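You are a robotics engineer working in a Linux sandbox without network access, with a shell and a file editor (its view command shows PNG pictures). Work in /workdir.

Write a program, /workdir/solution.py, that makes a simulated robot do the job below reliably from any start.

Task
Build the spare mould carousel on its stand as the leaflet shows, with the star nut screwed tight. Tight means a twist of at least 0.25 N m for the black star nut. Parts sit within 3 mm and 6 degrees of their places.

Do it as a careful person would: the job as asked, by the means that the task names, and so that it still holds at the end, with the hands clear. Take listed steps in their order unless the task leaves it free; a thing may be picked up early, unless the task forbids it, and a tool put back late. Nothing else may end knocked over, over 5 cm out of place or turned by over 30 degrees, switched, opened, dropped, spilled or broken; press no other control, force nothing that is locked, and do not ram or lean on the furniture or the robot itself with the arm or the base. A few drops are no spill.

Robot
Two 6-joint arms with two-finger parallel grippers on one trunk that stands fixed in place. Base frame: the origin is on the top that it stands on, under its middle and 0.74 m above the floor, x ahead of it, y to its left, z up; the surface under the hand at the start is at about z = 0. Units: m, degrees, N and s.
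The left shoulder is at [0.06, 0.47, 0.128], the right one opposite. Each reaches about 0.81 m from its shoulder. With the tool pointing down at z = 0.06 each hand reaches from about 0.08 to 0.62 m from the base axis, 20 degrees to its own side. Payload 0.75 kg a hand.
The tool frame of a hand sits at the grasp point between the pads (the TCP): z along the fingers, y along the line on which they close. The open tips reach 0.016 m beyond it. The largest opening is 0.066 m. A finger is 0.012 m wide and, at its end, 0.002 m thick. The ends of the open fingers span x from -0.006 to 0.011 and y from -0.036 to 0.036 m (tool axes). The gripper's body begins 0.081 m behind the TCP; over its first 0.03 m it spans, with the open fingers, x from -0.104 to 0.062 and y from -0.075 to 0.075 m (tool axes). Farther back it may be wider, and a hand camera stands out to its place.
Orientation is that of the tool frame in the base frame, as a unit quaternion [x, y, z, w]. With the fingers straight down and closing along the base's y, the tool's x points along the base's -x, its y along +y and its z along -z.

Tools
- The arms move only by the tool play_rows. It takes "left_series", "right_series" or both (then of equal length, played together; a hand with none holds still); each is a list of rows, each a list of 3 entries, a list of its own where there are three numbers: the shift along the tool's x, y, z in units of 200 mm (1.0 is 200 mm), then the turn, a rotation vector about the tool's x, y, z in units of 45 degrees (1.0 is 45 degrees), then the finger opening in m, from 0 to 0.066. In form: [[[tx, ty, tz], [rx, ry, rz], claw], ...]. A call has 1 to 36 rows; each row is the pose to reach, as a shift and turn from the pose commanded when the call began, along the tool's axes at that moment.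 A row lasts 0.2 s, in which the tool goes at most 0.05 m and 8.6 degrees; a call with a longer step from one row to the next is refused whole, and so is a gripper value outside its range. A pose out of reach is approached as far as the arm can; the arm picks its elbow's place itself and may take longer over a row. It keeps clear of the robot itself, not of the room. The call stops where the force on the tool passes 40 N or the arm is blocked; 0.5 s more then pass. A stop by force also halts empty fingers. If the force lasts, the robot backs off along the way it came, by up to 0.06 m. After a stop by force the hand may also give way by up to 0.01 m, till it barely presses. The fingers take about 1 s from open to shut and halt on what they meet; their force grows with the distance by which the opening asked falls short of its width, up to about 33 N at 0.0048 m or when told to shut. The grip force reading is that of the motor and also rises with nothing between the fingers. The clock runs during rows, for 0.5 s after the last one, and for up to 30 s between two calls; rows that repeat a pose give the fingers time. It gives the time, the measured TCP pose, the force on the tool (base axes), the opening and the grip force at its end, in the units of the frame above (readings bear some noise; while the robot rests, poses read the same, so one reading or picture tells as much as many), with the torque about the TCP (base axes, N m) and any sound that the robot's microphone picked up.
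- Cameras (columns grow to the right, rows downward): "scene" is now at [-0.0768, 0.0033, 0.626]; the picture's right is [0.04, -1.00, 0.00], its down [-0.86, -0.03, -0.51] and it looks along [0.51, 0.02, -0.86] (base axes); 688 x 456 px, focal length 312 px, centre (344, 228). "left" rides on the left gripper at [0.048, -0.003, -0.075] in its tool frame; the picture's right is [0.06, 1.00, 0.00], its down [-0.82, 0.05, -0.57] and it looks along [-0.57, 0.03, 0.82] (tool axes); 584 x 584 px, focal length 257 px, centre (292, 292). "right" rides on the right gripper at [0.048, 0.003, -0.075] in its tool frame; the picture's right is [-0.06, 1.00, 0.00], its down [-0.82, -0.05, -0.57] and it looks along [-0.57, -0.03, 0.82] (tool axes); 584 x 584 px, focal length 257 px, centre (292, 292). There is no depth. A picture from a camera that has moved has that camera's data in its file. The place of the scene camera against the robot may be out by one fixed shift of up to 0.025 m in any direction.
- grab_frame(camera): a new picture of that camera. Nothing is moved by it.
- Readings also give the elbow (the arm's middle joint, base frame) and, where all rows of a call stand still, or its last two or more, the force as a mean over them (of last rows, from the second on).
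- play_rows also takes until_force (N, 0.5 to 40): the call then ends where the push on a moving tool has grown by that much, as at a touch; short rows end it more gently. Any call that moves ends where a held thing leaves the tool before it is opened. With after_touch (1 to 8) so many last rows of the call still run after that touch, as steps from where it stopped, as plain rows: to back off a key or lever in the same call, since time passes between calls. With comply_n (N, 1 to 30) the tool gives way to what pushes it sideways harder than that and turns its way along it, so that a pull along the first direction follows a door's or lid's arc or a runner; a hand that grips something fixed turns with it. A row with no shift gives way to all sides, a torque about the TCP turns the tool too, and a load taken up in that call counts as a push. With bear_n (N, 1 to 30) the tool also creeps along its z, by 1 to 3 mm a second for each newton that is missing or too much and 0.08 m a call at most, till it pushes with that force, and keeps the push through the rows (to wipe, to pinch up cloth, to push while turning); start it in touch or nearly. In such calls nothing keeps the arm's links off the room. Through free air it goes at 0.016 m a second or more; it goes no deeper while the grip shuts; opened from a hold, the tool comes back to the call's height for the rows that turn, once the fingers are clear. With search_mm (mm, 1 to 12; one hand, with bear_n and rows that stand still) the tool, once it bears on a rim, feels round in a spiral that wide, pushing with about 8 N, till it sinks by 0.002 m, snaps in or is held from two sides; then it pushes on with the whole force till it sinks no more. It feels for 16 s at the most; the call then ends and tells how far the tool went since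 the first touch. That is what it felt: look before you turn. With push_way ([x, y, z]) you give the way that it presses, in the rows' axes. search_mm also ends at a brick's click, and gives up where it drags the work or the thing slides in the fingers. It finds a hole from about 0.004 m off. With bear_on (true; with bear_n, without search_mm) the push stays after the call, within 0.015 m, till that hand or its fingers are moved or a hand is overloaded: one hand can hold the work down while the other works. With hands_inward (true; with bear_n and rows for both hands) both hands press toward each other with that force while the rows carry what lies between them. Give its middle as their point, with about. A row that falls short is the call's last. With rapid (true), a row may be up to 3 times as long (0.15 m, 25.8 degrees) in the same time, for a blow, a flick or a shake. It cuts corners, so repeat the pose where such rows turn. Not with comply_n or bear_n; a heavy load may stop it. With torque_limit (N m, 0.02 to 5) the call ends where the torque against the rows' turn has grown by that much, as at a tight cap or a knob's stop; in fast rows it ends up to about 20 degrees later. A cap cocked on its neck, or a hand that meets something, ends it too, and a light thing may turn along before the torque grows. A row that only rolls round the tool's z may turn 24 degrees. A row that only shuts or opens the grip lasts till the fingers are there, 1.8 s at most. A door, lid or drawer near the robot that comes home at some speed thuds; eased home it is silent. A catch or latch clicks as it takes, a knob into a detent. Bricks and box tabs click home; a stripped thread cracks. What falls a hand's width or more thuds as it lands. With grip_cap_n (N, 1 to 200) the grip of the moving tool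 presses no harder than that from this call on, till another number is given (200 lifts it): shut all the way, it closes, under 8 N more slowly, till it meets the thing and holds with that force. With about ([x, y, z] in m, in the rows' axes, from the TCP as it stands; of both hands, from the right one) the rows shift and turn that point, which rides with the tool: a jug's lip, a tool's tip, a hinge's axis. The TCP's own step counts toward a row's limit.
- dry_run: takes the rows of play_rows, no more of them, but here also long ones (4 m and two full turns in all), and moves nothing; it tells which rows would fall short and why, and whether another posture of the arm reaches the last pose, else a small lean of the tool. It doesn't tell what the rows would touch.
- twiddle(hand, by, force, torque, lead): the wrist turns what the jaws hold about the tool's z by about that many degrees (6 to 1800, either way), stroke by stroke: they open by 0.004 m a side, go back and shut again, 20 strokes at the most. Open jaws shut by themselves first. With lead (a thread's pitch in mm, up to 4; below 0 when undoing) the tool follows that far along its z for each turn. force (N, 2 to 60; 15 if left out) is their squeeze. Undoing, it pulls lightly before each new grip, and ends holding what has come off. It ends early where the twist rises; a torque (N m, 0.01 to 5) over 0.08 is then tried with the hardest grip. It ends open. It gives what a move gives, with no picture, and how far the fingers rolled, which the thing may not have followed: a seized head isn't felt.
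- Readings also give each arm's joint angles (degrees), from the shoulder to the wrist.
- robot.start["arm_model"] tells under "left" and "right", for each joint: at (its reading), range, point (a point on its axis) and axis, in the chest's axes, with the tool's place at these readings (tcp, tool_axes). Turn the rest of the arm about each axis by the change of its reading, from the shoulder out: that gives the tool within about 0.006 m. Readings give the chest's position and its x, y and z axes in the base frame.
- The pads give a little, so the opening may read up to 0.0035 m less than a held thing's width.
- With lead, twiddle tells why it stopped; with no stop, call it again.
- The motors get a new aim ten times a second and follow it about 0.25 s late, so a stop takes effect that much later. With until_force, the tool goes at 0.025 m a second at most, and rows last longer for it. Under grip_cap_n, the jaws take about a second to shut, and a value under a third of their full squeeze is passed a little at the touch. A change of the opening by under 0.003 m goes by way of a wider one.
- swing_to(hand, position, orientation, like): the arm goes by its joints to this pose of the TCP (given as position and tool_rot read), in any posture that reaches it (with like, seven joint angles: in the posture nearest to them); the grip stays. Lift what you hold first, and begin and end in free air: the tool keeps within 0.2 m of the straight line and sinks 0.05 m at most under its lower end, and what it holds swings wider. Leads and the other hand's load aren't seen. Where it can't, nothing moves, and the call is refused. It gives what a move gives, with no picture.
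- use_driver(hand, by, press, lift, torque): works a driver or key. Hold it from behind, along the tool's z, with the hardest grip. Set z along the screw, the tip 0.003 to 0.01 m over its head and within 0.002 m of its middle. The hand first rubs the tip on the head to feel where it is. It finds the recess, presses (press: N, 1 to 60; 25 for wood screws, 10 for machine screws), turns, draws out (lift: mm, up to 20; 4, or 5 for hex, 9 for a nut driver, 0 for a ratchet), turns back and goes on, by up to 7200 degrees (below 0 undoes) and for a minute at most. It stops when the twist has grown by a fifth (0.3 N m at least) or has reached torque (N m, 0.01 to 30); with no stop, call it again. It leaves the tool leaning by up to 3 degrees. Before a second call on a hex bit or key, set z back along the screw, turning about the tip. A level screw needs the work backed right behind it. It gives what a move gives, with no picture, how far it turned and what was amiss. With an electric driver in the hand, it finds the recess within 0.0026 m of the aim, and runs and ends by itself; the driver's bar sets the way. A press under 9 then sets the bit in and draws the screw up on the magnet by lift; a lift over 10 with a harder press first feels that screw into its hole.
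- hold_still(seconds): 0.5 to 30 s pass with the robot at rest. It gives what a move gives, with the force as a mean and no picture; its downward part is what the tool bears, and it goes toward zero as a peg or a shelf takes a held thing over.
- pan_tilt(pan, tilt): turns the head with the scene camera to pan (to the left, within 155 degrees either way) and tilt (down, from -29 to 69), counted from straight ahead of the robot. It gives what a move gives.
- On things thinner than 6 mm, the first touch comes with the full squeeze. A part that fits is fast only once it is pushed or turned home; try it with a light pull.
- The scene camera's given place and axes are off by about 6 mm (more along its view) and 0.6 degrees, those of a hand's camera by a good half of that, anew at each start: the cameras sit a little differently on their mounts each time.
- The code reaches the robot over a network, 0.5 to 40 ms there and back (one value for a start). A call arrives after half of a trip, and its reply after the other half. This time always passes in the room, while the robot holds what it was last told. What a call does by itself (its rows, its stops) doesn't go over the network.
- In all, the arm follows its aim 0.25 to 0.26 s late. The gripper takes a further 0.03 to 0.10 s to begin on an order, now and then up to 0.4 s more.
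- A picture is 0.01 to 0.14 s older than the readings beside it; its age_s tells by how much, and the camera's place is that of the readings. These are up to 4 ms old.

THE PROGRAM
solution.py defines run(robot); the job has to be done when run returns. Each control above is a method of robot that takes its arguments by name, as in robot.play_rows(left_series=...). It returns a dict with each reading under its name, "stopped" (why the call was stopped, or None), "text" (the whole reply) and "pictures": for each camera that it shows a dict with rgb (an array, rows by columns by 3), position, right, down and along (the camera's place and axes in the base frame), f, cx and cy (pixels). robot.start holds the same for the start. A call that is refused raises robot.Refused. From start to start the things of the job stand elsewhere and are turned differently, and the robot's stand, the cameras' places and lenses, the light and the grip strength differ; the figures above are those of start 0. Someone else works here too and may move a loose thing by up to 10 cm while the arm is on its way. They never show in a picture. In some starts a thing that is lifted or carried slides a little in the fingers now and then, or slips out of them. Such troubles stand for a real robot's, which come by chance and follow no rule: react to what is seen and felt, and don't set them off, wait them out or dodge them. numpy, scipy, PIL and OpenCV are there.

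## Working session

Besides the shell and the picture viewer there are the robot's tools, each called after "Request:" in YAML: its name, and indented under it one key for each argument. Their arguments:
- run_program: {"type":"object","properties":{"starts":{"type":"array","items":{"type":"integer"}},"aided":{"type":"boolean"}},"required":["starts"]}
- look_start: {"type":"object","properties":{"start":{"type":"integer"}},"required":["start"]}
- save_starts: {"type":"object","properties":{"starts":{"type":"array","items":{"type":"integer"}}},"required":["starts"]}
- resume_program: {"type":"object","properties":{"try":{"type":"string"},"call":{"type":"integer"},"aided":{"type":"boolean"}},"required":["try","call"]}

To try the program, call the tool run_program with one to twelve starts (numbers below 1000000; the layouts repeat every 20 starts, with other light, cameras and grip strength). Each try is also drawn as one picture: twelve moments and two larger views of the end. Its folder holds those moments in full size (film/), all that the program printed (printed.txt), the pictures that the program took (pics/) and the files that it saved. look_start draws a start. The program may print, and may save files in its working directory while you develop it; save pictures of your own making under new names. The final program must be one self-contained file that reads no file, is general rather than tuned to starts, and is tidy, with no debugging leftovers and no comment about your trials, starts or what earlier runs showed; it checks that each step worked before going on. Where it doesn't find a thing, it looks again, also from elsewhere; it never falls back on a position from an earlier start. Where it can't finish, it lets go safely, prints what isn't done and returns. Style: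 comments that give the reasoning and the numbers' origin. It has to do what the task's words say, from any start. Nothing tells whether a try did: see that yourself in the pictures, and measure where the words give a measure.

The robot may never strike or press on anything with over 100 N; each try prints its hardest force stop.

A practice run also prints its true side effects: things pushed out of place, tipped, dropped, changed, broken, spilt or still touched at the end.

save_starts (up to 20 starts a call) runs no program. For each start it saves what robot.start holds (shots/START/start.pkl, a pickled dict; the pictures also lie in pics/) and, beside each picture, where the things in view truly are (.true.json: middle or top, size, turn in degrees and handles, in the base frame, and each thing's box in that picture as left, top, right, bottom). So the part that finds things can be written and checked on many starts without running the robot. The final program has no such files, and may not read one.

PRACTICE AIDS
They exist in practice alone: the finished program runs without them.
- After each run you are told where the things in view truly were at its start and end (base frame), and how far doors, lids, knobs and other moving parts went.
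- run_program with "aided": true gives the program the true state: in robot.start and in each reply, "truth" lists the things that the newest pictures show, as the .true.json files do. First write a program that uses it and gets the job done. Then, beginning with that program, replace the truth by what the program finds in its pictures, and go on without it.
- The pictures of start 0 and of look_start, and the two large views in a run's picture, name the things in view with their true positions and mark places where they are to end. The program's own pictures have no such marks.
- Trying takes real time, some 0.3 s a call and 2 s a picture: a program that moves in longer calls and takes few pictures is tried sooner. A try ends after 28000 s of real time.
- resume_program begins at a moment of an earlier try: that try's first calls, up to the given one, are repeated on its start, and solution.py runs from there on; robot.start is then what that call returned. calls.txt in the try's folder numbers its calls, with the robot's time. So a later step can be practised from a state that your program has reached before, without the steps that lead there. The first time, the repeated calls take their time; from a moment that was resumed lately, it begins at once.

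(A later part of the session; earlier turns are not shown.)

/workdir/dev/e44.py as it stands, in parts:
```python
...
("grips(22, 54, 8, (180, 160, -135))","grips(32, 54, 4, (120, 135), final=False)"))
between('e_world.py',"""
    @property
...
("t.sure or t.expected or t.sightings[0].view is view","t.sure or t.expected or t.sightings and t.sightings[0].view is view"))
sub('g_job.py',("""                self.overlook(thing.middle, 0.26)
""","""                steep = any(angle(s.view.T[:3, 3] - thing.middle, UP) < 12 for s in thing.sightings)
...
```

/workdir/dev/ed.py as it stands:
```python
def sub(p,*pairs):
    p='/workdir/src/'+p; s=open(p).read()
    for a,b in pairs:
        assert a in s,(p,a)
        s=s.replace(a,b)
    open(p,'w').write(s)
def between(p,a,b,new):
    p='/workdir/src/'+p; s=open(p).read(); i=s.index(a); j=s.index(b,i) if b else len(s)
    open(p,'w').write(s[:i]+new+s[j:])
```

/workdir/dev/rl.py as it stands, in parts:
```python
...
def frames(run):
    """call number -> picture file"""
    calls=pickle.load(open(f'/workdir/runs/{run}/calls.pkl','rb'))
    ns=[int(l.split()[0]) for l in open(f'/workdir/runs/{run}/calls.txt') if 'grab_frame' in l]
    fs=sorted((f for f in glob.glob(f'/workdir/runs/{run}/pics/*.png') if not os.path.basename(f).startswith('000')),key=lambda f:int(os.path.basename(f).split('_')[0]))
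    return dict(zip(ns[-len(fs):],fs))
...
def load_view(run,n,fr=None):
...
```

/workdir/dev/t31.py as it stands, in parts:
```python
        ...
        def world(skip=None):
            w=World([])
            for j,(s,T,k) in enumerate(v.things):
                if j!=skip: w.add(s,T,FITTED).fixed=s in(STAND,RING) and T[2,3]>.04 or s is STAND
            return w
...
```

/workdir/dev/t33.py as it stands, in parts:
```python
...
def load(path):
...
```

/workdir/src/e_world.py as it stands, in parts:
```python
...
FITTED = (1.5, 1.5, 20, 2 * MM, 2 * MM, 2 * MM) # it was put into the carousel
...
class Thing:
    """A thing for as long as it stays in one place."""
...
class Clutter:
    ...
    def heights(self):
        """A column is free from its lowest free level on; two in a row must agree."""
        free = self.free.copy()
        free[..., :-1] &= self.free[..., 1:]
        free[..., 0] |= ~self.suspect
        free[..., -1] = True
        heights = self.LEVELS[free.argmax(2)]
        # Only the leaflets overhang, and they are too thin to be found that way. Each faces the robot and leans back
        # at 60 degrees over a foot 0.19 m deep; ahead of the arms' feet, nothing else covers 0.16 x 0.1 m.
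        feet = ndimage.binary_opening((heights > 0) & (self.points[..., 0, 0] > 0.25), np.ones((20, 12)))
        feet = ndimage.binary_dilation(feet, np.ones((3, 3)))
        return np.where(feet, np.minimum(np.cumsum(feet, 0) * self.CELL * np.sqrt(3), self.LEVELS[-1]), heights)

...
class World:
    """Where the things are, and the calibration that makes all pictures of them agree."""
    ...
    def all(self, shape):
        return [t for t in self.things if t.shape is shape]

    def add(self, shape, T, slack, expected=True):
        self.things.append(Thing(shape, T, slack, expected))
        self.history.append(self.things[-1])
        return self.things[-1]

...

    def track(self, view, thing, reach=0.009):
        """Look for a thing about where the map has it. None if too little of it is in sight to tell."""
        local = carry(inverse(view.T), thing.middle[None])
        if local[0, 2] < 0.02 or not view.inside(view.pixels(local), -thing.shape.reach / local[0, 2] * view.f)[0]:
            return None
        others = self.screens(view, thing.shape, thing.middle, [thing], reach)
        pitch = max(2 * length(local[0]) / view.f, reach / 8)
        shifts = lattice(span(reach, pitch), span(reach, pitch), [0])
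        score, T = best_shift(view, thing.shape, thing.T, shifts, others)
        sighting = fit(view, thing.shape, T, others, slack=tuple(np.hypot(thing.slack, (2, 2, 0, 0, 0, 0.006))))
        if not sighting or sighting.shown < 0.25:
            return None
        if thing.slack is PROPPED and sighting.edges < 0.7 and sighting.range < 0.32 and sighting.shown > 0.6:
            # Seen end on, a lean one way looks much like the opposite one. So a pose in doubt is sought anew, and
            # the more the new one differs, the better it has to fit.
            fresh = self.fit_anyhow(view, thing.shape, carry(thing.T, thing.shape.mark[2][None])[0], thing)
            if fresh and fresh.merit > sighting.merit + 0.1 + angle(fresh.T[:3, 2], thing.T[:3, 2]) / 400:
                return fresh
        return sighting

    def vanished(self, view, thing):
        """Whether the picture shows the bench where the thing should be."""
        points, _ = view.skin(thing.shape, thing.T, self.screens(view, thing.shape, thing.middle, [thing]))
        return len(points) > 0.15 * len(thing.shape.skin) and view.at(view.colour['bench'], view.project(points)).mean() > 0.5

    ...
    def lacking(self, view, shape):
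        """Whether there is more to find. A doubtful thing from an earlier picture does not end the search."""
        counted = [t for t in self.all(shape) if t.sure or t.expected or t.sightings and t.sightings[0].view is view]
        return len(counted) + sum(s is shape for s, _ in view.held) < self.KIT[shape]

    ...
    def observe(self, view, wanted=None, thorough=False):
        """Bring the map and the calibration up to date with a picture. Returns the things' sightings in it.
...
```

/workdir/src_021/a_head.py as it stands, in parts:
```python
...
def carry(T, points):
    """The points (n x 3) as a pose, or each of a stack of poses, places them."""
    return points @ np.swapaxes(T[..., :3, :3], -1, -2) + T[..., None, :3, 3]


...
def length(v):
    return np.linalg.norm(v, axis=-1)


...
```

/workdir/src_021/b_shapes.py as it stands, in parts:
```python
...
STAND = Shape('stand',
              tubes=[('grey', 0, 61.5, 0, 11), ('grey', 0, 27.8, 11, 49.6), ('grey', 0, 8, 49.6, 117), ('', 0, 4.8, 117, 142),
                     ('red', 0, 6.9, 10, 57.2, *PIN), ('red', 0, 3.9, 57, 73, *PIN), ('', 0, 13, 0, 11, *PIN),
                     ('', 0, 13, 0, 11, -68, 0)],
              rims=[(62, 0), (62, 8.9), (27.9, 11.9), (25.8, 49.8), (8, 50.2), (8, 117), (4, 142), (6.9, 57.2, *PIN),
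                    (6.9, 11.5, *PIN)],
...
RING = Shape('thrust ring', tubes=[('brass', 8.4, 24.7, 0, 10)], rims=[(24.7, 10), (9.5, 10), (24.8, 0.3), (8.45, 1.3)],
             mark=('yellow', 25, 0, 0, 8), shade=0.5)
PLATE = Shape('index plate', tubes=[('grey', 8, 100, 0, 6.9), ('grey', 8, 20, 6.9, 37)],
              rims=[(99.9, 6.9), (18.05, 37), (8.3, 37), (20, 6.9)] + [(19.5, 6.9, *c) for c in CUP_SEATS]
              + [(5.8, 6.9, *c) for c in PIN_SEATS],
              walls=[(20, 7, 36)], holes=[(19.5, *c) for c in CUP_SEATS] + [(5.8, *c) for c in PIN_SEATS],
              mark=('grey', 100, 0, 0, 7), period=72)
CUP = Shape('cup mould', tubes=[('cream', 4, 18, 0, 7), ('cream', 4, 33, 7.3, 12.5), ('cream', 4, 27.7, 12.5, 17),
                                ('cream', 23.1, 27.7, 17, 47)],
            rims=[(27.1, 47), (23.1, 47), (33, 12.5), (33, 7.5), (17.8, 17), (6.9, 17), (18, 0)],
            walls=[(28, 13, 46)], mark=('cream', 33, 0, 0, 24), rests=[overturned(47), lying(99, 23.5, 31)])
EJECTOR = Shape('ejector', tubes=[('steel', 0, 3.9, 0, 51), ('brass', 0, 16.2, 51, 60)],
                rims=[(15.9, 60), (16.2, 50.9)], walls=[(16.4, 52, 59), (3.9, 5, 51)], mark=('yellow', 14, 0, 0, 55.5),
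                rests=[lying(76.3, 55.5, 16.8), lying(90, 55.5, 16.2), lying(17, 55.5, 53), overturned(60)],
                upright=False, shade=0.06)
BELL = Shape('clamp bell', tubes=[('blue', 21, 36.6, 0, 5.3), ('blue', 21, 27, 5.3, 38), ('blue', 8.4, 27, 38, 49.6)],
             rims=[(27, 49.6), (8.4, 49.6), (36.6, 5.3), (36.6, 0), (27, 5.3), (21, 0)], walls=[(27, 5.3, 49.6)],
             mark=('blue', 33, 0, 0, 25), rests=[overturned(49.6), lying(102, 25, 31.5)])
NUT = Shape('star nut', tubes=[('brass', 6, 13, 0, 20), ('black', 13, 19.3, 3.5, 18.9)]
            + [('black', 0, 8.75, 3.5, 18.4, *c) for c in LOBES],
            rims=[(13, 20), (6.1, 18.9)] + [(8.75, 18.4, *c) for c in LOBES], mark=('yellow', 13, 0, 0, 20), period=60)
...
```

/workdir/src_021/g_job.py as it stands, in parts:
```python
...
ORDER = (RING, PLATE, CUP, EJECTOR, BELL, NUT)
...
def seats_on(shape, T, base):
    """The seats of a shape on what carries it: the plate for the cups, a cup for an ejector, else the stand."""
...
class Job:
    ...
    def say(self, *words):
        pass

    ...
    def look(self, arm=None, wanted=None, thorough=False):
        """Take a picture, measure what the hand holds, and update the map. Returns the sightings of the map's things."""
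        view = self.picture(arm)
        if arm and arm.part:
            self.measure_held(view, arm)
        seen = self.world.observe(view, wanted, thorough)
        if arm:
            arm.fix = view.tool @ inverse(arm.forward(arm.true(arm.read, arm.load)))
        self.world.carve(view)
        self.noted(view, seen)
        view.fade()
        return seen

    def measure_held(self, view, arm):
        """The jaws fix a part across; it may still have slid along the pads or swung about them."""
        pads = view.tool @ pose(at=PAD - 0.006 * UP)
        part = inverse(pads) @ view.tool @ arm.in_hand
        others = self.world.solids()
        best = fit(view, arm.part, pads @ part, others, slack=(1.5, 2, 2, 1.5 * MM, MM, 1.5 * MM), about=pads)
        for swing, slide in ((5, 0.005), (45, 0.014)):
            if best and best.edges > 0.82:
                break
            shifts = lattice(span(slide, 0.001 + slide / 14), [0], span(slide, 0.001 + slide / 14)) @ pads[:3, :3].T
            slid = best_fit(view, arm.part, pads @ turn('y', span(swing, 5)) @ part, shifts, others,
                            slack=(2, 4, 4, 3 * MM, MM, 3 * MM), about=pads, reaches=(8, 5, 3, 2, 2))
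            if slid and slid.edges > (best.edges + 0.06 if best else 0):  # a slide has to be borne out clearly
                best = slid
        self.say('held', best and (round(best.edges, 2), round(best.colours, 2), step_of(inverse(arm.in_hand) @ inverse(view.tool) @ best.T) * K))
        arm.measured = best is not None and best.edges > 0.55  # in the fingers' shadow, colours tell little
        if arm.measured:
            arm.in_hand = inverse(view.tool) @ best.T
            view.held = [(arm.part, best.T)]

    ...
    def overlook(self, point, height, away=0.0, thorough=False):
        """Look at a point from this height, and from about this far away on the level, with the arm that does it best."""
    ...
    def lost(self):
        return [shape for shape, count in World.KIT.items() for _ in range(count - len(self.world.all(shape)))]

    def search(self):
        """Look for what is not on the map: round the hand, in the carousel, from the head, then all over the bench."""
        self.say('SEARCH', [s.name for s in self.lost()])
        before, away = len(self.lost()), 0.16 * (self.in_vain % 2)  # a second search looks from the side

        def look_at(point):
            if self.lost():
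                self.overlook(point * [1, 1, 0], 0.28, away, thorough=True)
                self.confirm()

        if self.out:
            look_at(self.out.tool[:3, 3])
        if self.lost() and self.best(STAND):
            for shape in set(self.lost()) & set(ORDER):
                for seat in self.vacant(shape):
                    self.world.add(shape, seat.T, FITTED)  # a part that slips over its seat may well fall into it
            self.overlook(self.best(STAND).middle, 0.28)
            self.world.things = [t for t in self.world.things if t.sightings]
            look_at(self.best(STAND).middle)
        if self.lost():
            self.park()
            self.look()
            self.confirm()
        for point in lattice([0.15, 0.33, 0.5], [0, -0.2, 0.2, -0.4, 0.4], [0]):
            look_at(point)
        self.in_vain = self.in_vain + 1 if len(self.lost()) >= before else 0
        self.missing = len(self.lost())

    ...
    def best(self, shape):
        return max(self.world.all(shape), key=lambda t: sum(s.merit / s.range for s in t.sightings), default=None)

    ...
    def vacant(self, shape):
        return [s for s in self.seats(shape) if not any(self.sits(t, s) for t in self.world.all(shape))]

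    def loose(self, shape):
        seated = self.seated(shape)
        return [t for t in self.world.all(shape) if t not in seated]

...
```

View /workdir/view/a.png

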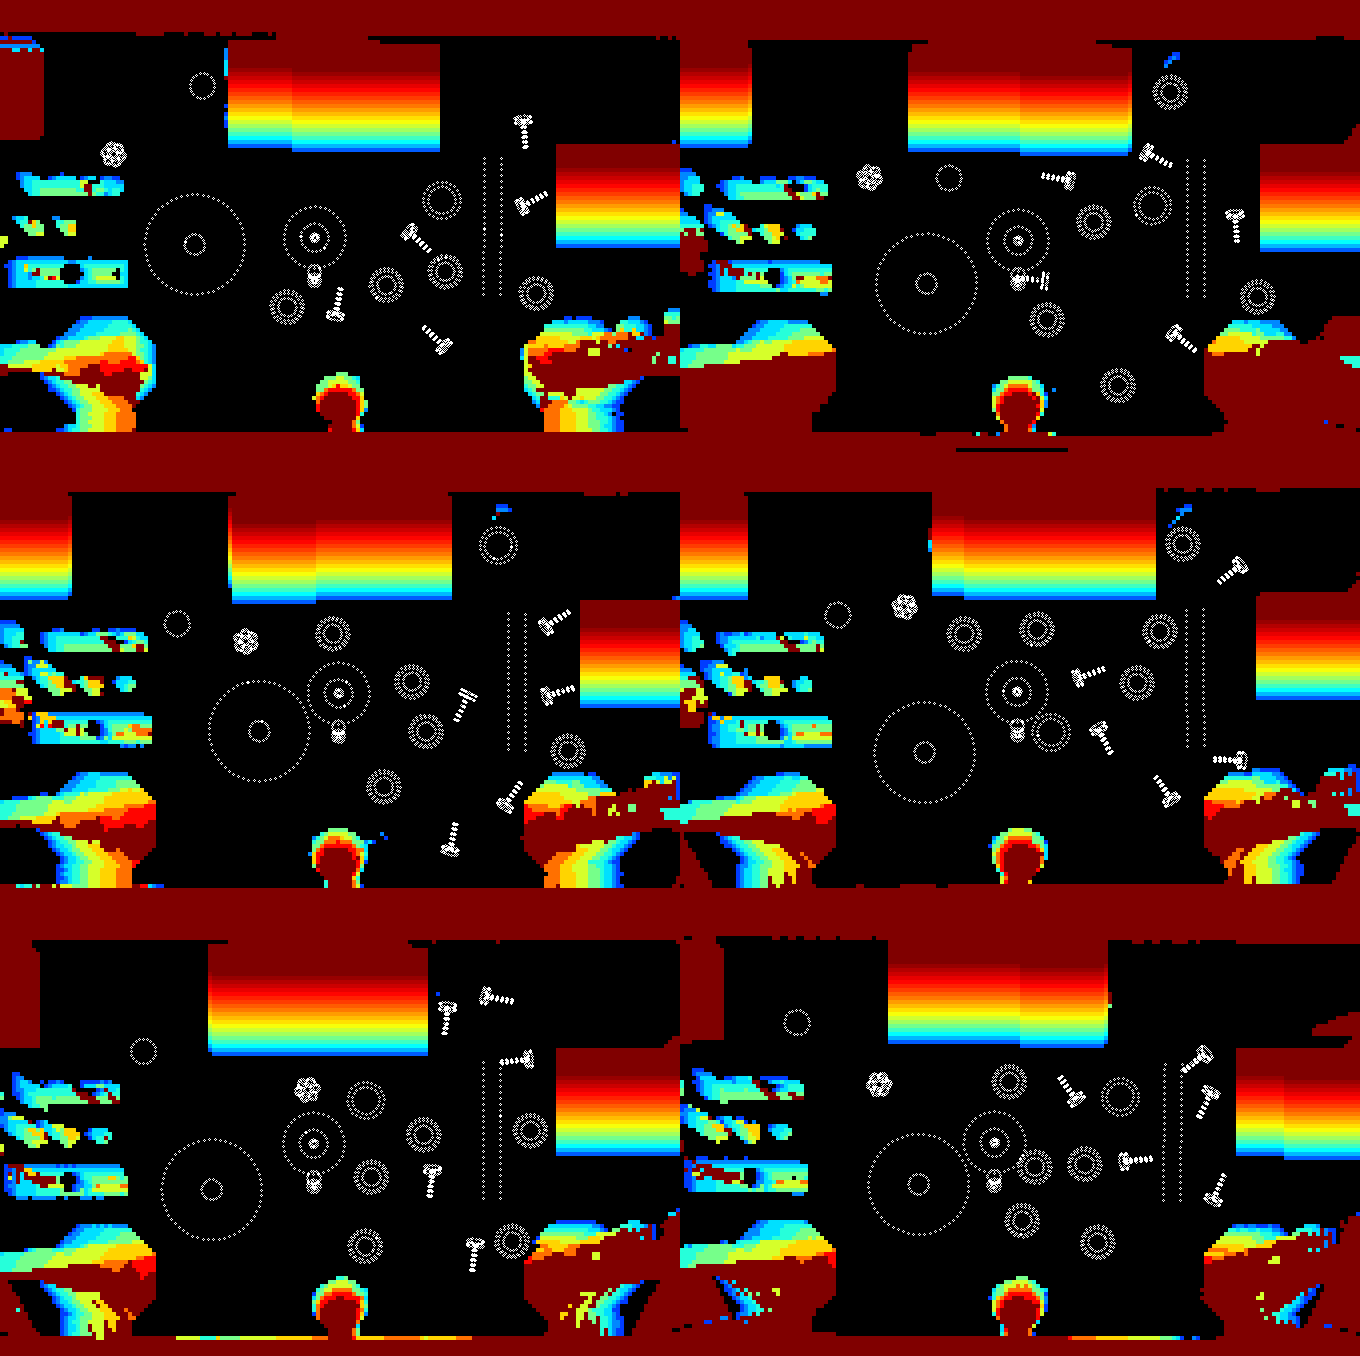

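```bash
cd /workdir/dev && python3 - <<'E'
from ed import *
sub('e_world.py',("feet = ndimage.binary_dilation(feet, np.ones((3, 3)))\n","feet = ndimage.binary_dilation(feet, np.ones((3, 3))) & (heights > 0)\n"))
sub('g_job.py',('''        seen = self.world.observe(view, wanted, thorough)
        if arm:
''','''        self.try_seats(view)
        seen = self.world.observe(view, wanted, thorough)
        if arm:
'''),
('''    def measure_held(self, view, arm):''','''    def try_seats(self, view):
        """A part that slips over its seat may well fall into it, and one that is half hidden there may be mistaken
        for lying askew. So a vacant seat is tried wherever a part is missing or seems to lie on it."""
        for shape in ORDER:
            for seat in self.vacant(shape):
                guess = Thing(shape, seat.T, FITTED, True)
                mark = shape.mark[2][None]
                rivals = [t for t in self.loose(shape) if length(carry(t.T, mark) - carry(seat.T, mark)) < shape.mark[1] + 0.01]
                if rivals or self.world.lacking(view, shape):
                    sighting = self.world.track(view, guess, rivals)
                    least = max([1.05] + [s.merit + 0.05 for s in (self.world.track(view, t) for t in rivals) if s])
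                    if sighting and sighting.range < 0.35 and sighting.shown > 0.4 and sighting.merit > least and self.fits(shape, sighting.T, seat):
                        self.say('SEATED', shape.name, sighting.merit, least)
                        self.world.things = [t for t in self.world.things if t not in rivals]
                        self.world.add(shape, seat.T, FITTED)

    def measure_held(self, view, arm):'''))
E
head -30 t42.py t43.py t30.py; ls
```

```text
==> t42.py <==
from t33 import *
import time,collections
np.set_printoptions(precision=3)
job=load('017_start68/s389.pkl'); w=job.world
for t in job.loose(EJECTOR): w.things.remove(t)
rng=np.random.default_rng(int(sys.argv[1])); im,px=clutter_pic(job,8); res=collections.Counter(); bad=[]
G=sorted(GRIPS[EJECTOR],key=lambda g:g.cost); t0=time.time()
while sum(res.values())<int(sys.argv[2]):
    up=rng.random()<.2
    p=np.r_[rng.uniform(.02,.62),rng.uniform(-.44,-.24) if rng.random()<.7 else rng.uniform(-.44,.44),0]
    T=pose(at=p)@turn('z',rng.random()*360)@EJECTOR.rests[3 if up else 0][0]
    if job.planner().distance(carry(T,EJECTOR.hull),.01).min()<0: continue
    t=w.add(EJECTOR,T,PROPPED); got=None
    for g in G:
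        if up and abs(g.tilt)>130: continue
        for play in PLAYS:
            for arm in job.arms:
                if not got and np.isfinite(job.picks(arm,t,g,play)[1].min()): got=g
    w.things.remove(t)
    k='none' if not got else 'head' if got.final else 'face' if got.width>.008 else 'stem'
    res[k,up]+=1
    if k!='head':
        col={'none':(255,0,255),'face':(255,255,0),'stem':(0,255,0)}[k]
        cv2.line(im,px(T[:3,3]),px(carry(T,EJECTOR.mark[2][None])[0]),col,2); cv2.circle(im,px(carry(T,EJECTOR.mark[2][None])[0]),12 if up else 6,col,2)
    if k=='none': bad.append(T)
print(res,time.time()-t0); pickle.dump(bad,open('bad.pkl','wb'))
cv2.imwrite('/workdir/view/a.png',im[::-1,::-1])

==> t43.py <==
from t33 import *
import time
np.set_printoptions(precision=3)
for sh,gs in GRIPS.items():
    for g in gs:
        for play in PLAYS:
            b=gripper(min(OPEN,g.width+2*play)); d=min((sh.distance(carry(g.pose@shift(z=-z),b[:,:3]))-b[:,3]).min() for z in np.linspace(0,.045,10))
            if d<2e-3: print(sh.name,g.tilt,round(g.cost,1),g.width,play,round(d*1e3,1))
for p in ['017_start61/s253.pkl','017_start66/s430.pkl','017_start68/s389.pkl','017_start61/s183.pkl']:
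    job=load(p); seats=job.vacant(EJECTOR); t0=time.time(); job.failed=[]
    q=job.plan(job.loose(EJECTOR),seats); print(p,'direct',q.cost,q.grip and q.grip.tilt,round(time.time()-t0,1))
    for t in job.loose(EJECTOR):
        t0=time.time(); q=job.plan_move(t,seats); print('   ',t.middle,t.T[:3,2],'cost %.1f'%q.cost,q.thing and (q.arm.name,q.grip.width,q.grip.tilt,round(q.grip.cost,1),q.play,q.tool[:3,2],q.seats[0].T[:3,3]),round(time.time()-t0,1))
job=load('017_start61/s261.pkl'); print(job.aim(job.out,job.stops(EJECTOR,job.out.tool[:3,3])))

==> t30.py <==
# false confirmations of ejectors in empty cups, and true ones
from rl import *
import sys
for run in ['012_start21','016_start43','016_start47','016_start51','016_start54']:
    try: fr=frames(run)
    except Exception as e: print(run,e); continue
    res={True:[],False:[]}
    for n in fr:
        f=f'/workdir/runs/{run}/v{n:03d}.pkl'
        if not os.path.exists(f): continue
        d=pickle.load(open(f,'rb'))
        cups=[T for s,T,k in d['things'] if s=='cup mould' and k and T[2,3]>.05]
        if not cups or d['tool'] is None or not d['truth']: continue
        v=load_view(run,n,fr); w=World([])
        for s,T,k in v.things:
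            if not(s is EJECTOR and T[2,2]>.99): w.add(s,T,FITTED)
        for T in cups:
            t=w.add(EJECTOR,T@shift(z=-.034),FITTED); s=w.track(v,t); w.things.remove(t)
            there=any('ejector' in x['name'] and length(np.array(x['centre'])-t.middle)<.012 for x in d['truth'])
            mapped=any(s_ is EJECTOR and length(T_[:3,3]-t.T[:3,3])<.01 for s_,T_,k in v.things)
            if s: res[there or mapped].append((n,round(s.edges,2),round(s.colours,2),round(s.shown,2),s.good))
    print(run,'there',len(res[True]),'not good',[r for r in res[True] if not r[-1]])
    print('   empty',len(res[False]),'worst',sorted(res[False],key=lambda r:-r[2]-r[1]-r[4])[:5])
bad.pkl
d5.pkl
dbg.py
e40.py
e41.py
e42.py
e43.py
e44.py
ed.py
fi.pkl
fit0.py
geo.py
kin.py
lib.py
mt.py
p1.py
p2.py
p3.py
p4.pkl
p4.py
refine.py
rl.py
t1.py
t10.py
t11.py
t12.py
t13.py
t14.py
t15.py
t16.py
t17.py
t18.py
t19.py
t2.py
t20.py
t21.py
t22.py
t23.py
t24.py
t25.py
t3.py
t30.py
t31.py
t32.py
t33.py
t34.py
t35.py
t36.pkl
t36.py
t37.py
t38.py
t39.py
t4.py
t40.py
t41.py
t42.py
t43.py
t44.py
t45.py
t46.py
t47.py
t48.py
t49.py
t5.py
t50.py
t51.py
t52.py
t53.py
t54.py
t6.py
t7.py
t8.py
t9.py
w0.pkl
x1.py
x2.py
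x3.py
x4.py
```

```bash
cd /workdir/dev && python3 - <<'E'
from ed import *
between('g_job.py','    def try_seats(self, view):','    def measure_held(self, view, arm):','')
sub('g_job.py',('''        self.try_seats(view)
''','''        for shape in ORDER:
            for seat in self.vacant(shape):
                self.world.try_seat(view, shape, seat.T)
'''),
('''            for shape in set(self.lost()) & set(ORDER):
                for seat in self.vacant(shape):
                    self.world.add(shape, seat.T, FITTED)  # a part that slips over its seat may well fall into it
            self.overlook(self.best(STAND).middle, 0.28)
            self.world.things = [t for t in self.world.things if t.sightings]
''',''),("if self.lost() and self.best(STAND):\n            look_at","if self.best(STAND):\n            look_at"))
sub('e_world.py',('''    def track(self, view, thing, reach=0.009):''','''    def track(self, view, thing, without=(), reach=0.009):'''),
("thing.middle, [thing], reach)","thing.middle, [thing, *without], reach)"),
('''    def vanished(self, view, thing):''','''    def try_seat(self, view, shape, T):
        """A part that slips over its seat may well fall into it, and one that is half hidden there may be mistaken for
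        lying askew. So it is sought in this vacant seat if it is missing, or if it seems to lie on it."""
        mark = shape.mark[2][None]
        rivals = [t for t in self.all(shape) if length(carry(t.T, mark) - carry(T, mark)) < shape.mark[1] + 0.01]
        if rivals or self.lacking(view, shape):
            least = max([1.05] + [s.merit + 0.05 for s in (self.track(view, t) for t in rivals) if s])
            sighting = self.track(view, Thing(shape, T, FITTED, True), rivals)
            if sighting and sighting.good and sighting.merit > least and sighting.range < 0.35 and sighting.shown > 0.4:
                self.things = [t for t in self.things if t not in rivals]
                self.add(shape, T, FITTED)

    def vanished(self, view, thing):'''))
E
cat > t55.py <<'E'
# try_seat on stored frames: empty seats must stay empty, full ones should be found
from t33 import *
import collections
res=collections.Counter()
for run in sys.argv[1:]:
    fr=frames(run)
    for n in fr:
        f=f'/workdir/runs/{run}/v{n:03d}.pkl'
        if not os.path.exists(f): continue
        d=pickle.load(open(f,'rb'))
        if d['tool'] is None or not d['truth'] or n<28: continue
        v=load_view(run,n,fr)
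        st=[T for s,T,k in v.things if s is STAND]; pl=[T for s,T,k in v.things if s is PLATE and T[2,3]>.05]; cups=[T for s,T,k in v.things if s is CUP and abs(T[2,3]-.06)<.005]
        if not st: continue
        todo=[(sh,s.T) for sh in(RING,PLATE,BELL,NUT) for s in seats_on(sh,st[0],None)]+[(CUP,s.T) for T in pl for s in seats_on(CUP,T,None)]+[(EJECTOR,s.T) for T in cups for s in seats_on(EJECTOR,T,None)]
        for sh,T in todo:
            w=World([]); there=False
            for s,U,k in v.things:
                if s is sh and length(U[:3,3]-T[:3,3])<.015: there=True
                else: w.add(s,U,FITTED)
            w.lacking=lambda *a:True; c=len(w.history); w.try_seat(v,sh,T); got=len(w.history)>c
            res[sh.name,there,got]+=1
            if got and not there: print(run,n,sh.name,T[:3,3])
for k in sorted(res): print(k,res[k])
E
python3 t55.py 021_start115 021_start89 & python3 t55.py 021_start104 021_start118 > t55.out; wait; cat t55.out
```

```text
021_start115 277 ejector [ 0.2657 -0.0396  0.0262]
021_start115 279 ejector [ 0.2656 -0.0395  0.0262]
021_start115 284 ejector [ 0.2655 -0.0395  0.0262]
021_start115 287 ejector [ 0.2655 -0.0395  0.0262]
021_start115 291 ejector [ 0.2654 -0.0395  0.0263]
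('clamp bell', False, False) 130
('clamp bell', True, False) 1
('clamp bell', True, True) 5
('cup mould', False, False) 93
('cup mould', True, False) 240
('cup mould', True, True) 212
('ejector', False, False) 205
('ejector', False, True) 5
('ejector', True, False) 194
('ejector', True, True) 48
('index plate', False, False) 27
('index plate', True, False) 101
('index plate', True, True) 8
('star nut', False, False) 133
('star nut', True, True) 3
('thrust ring', False, False) 20
('thrust ring', True, False) 112
('thrust ring', True, True) 4
('clamp bell', False, False) 125
('clamp bell', True, False) 2
('clamp bell', True, True) 10
('cup mould', False, False) 103
('cup mould', True, False) 268
('cup mould', True, True) 184
('ejector', False, False) 233
('ejector', True, False) 174
('ejector', True, True) 45
('index plate', False, False) 26
('index plate', True, False) 100
('index plate', True, True) 11
('star nut', False, False) 131
('star nut', True, True) 6
('thrust ring', False, False) 20
('thrust ring', True, False) 113
('thrust ring', True, True) 4
```

```bash
cd /workdir && grep -n 'self.say\|self.noted\|checkpoint\|missed' src/*.py | cut -c1-150; awk 'length>120 {print FILENAME":"FNR": "$0}' src/*.py | grep -v self.say
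```

```text
src/d_arm.py:201:            self.missed(miss)
src/d_arm.py:207:    def missed(self, miss):
src/g_job.py:67:    def checkpoint(self, tag=''):
src/g_job.py:91:        self.noted(view, seen)
src/g_job.py:109:        self.say('held', best and (round(best.edges, 2), round(best.colours, 2), step_of(inverse(arm.in_hand) @ inverse(view.tool) @ 
src/g_job.py:121:        self.noted(views[0], self.world.observe(views[0]))
src/g_job.py:128:                self.noted(views[-1], self.world.observe(views[-1]))
src/g_job.py:159:                self.say('STRUCK OFF', thing.shape.name, thing.middle)
src/g_job.py:167:        self.say('SEARCH', [s.name for s in self.lost()])
src/g_job.py:361:        self.say('pick', shape.name, 'moved', (tool[:3, 3] - plan.tool[:3, 3]) * 1e3, 'room', room)
src/g_job.py:367:        self.say('at', (carry(arm.tool, PAD[None]) - carry(tool, PAD[None]))[0] * 1e3)
src/g_job.py:369:        self.say('grip', arm.opening)
src/g_job.py:419:            self.say('sinks', height * 1e3, off * 1e3)
src/g_job.py:449:        self.say('placed', thing in seen, step_of(inverse(T) @ thing.T) * K)
src/g_job.py:497:                self.say('stroke', stroke, snug, height() * 1e3, arm.opening)
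src/g_job.py:504:                self.say('tight', self.tight, arm.rolled - before, height() * 1e3)
src/g_job.py:511:        self.say('nut', [(t.T[:3, 3] - seat.T[:3, 3]) * 1e3 for t in self.seated(NUT)])
src/g_job.py:517:        self.say('PLAN', plan.thing.shape.name, plan.thing.middle, plan.arm.name, 'tilt', plan.grip.tilt, 'cost', plan.cost, 'final' 
src/g_job.py:570:        self.checkpoint()
src/g_job.py:608:                self.say('TROUBLE', trouble)
src/b_shapes.py:67:             a, b = np.sort(np.clip([(low + margin - points[:, 2]) / rise, (high - margin - points[:, 2]) / rise], 0, 1), 0)
src/b_shapes.py:73:                 hit &= ~(self.in_hole(points + a[:, None] * ray, -margin) & self.in_hole(points + b[:, None] * ray, -margin))
src/b_shapes.py:88:                 points.append(lattice([x + r * np.cos(a)], [y + r * np.sin(a)], low + (high - low) * (np.arange(n) + 0.5) / n))
src/b_shapes.py:142:               tubes=[('grey', 0, 61.5, 0, 11), ('grey', 0, 27.8, 11, 49.6), ('grey', 0, 8, 49.6, 117), ('', 0, 4.8, 117, 142),
src/c_view.py:146:         """The share of pixels with the right colour; each of a thing's colours counts alike, however small its patch."""
src/c_view.py:153:         return shape.shade if length(T[:3, 3] - self.T[:3, 3]) < 0.9 * MM * self.f and not held else max(shape.shade, 0.45)
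src/c_view.py:173:             at = ((uv + aside * normals[:, ::-1] * [1, -1])[:, None] + steps[:, None] * normals[:, None]).astype(np.float32)
src/c_view.py:174:             total = total + cv2.remap(self.planes, at[..., 0], at[..., 1], cv2.INTER_CUBIC, borderMode=cv2.BORDER_REPLICATE)
src/c_view.py:181:     merit = np.where((mid >= left) & (mid > right), np.sqrt(np.maximum(mid, 0)) * np.exp(-(steps[1:-1] / reach) ** 2), 0)
src/c_view.py:253:             moved -= np.linalg.solve(slope.T @ (slope * weight[:, None]) + prior, slope.T @ (weight * miss) + prior @ moved)
src/c_view.py:279:     for a, b, shares, sign in ((tip_near, tip_far, np.linspace(0.25, 0.75, 4), 1), (tip_far, root_far, np.linspace(0.05, 0.85, 24), 1),
src/c_view.py:306:             step -= np.linalg.solve(slope.T @ (slope * weight[:, None]) + prior, slope.T @ (weight * miss) + prior @ step)
src/d_arm.py:117:             # Near full stretch (11 degrees) and with a straight wrist, small moves of the tool take large ones of the joints.
src/d_arm.py:135:         self.note(self.robot.swing_to(hand=self.name, position=T[:3, 3].tolist(), like=np.insert(command, 2, 0).tolist(),
src/d_arm.py:189:         rows = np.r_[0, np.cumsum(np.maximum(length(steps[:, 3:]) / (0.2 * speed), np.degrees(length(steps[:, :3])) / 5.5))]
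src/e_world.py:25:         self.sure = False            # a near picture has borne that out, or a first sighting, which may be of a look-alike
src/e_world.py:79:             self.field = ndimage.distance_transform_edt(self.heights()[..., None] <= np.arange(56) * self.CELL, self.CELL)
src/e_world.py:134:         x = np.concatenate([a.errors for a in self.arms] + [self.scene_step] + [v.step for v in views] + [t.step for t in marks])
src/e_world.py:138:         columns = np.hstack([18 * arm_of[view_of, None] + np.arange(18), first_view + 6 * step_ids[view_of, None] + np.arange(6),
src/e_world.py:185:         skins = [(carry(inverse(view.T), p[::1 + len(p) // 40]), c[::1 + len(p) // 40]) for p, c in skins if len(p) > 10]
src/e_world.py:232:         return len(points) > 0.15 * len(thing.shape.skin) and view.at(view.colour['bench'], view.project(points)).mean() > 0.5
src/e_world.py:274:                 fits.append(best_fit(view, shape, starts[np.argsort(-rough)[:10]], shifts, others, 2, slack=(5, 5, 10, 0.02, 0.02, 0.01)))
src/e_world.py:302:         """A part that has fallen may lie any way up and on anything. It is sought wherever its colour is unexplained."""
src/e_world.py:338:             turns = (turns[:12 if shape is PLATE else None, None] @ turn('z', np.arange(0, shape.period, 15))).reshape(-1, 4, 4)
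src/e_world.py:358:         if shape is not EJECTOR and angle(T[:3, 2], flat[:3, 2]) < 6 and abs(T[2, 3] - flat[2, 3]) < 0.004 + 0.04 * sighting.range:
src/e_world.py:366:         bench = cv2.erode(cv2.morphologyEx(view.colour['bench'].astype(np.uint8), cv2.MORPH_CLOSE, np.ones((2, 2))), np.ones((3, 3)))
src/e_world.py:383:                 thing.sightings = sorted(thing.sightings, key=lambda s: s.range * (s.view.arm is not None))[:9] + [sighting]
src/f_plan.py:26: FOREARM_BALLS = np.array([(x, 0, 0, r) for x, r in ((50, 45), (100, 30), (140, 25), (180, 25), (220, 32), (260, 35))]) * MM
src/f_plan.py:123:         gaps = np.minimum(self.distance(centres, 0.06), centres[..., 2] + np.where(balls[:, 2] > 0, 6 * MM, 0)) - balls[:, 3]
src/f_plan.py:151:         ways = [tools @ shift(z=-back) for back in (0, grip.hover / 3, grip.hover)] + [shift(z=0.9 * grip.hover) @ tools]
src/f_plan.py:157:         poses = np.array([shift(z=s.drop) @ s.T for s in seats])[:, None] @ (self.turns(shape) if turns is None else turns)
src/f_plan.py:192:             q = np.vstack([np.linspace(a, b, 2 + int(abs(b - a).max() / 2.5))[1:] for a, b in zip(corners, corners[1:])])
src/g_job.py:10: LOOKOUTS = ((0.33, 0.14, 0.23, -50, 10), (0.45, 0.3, 0.22, 0, 0), (0.3, 0.34, 0.22, 20, -10), (0.16, 0.17, 0.22, -100, 0))
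src/g_job.py:33:     drop = 6 * MM if shape is NUT else 0.0  # the nut meets the thread 10 mm over its seat, so this presses it on lightly
src/g_job.py:39:         self.cost, self.thing, self.arm, self.grip, self.tool, self.play, self.seats = cost, thing, arm, grip, tool, play, seats
src/g_job.py:80:         """Take a picture, measure what the hand holds, and update the map. Returns the sightings of the map's things."""
src/g_job.py:136:         """Look at a point from this height, and from about this far away on the level, with the arm that does it best."""
src/g_job.py:252:         costs = planner.places(arm, shape, seats, grip.pose, grip.width, turn('z', np.arange(0, 360, 6 if shape is PLATE else 15)))[1].min(0)
src/g_job.py:298:                 stops += [Seat(pose(at=(spot - carry(r, shape.middle[None])[0]) * [1, 1, 0]) @ r, 0.03, drop=0.5 * MM) for r in rests]
src/g_job.py:325:                             best = Plan(total.min(), thing, arm, grip, tools[costs.argmin()], play, [stops[total.argmin()]])
src/g_job.py:426:             asides = turn('z', [1.5, -1.5, 3, -3]) if shape is PLATE and k else pose(at=circle((1.3 + 2.2 * (shape is EJECTOR)) * MM, 5))
src/g_job.py:598:         return [f'{count} x {name} not set' for count, name in counts if count > 0] + ['the star nut is not tight'] * (not self.tight)
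src/g_job.py:613:         print('Not done: ' + '; '.join(self.undone()) + '.' if self.undone() else 'The carousel is built and its nut is tight.')
```

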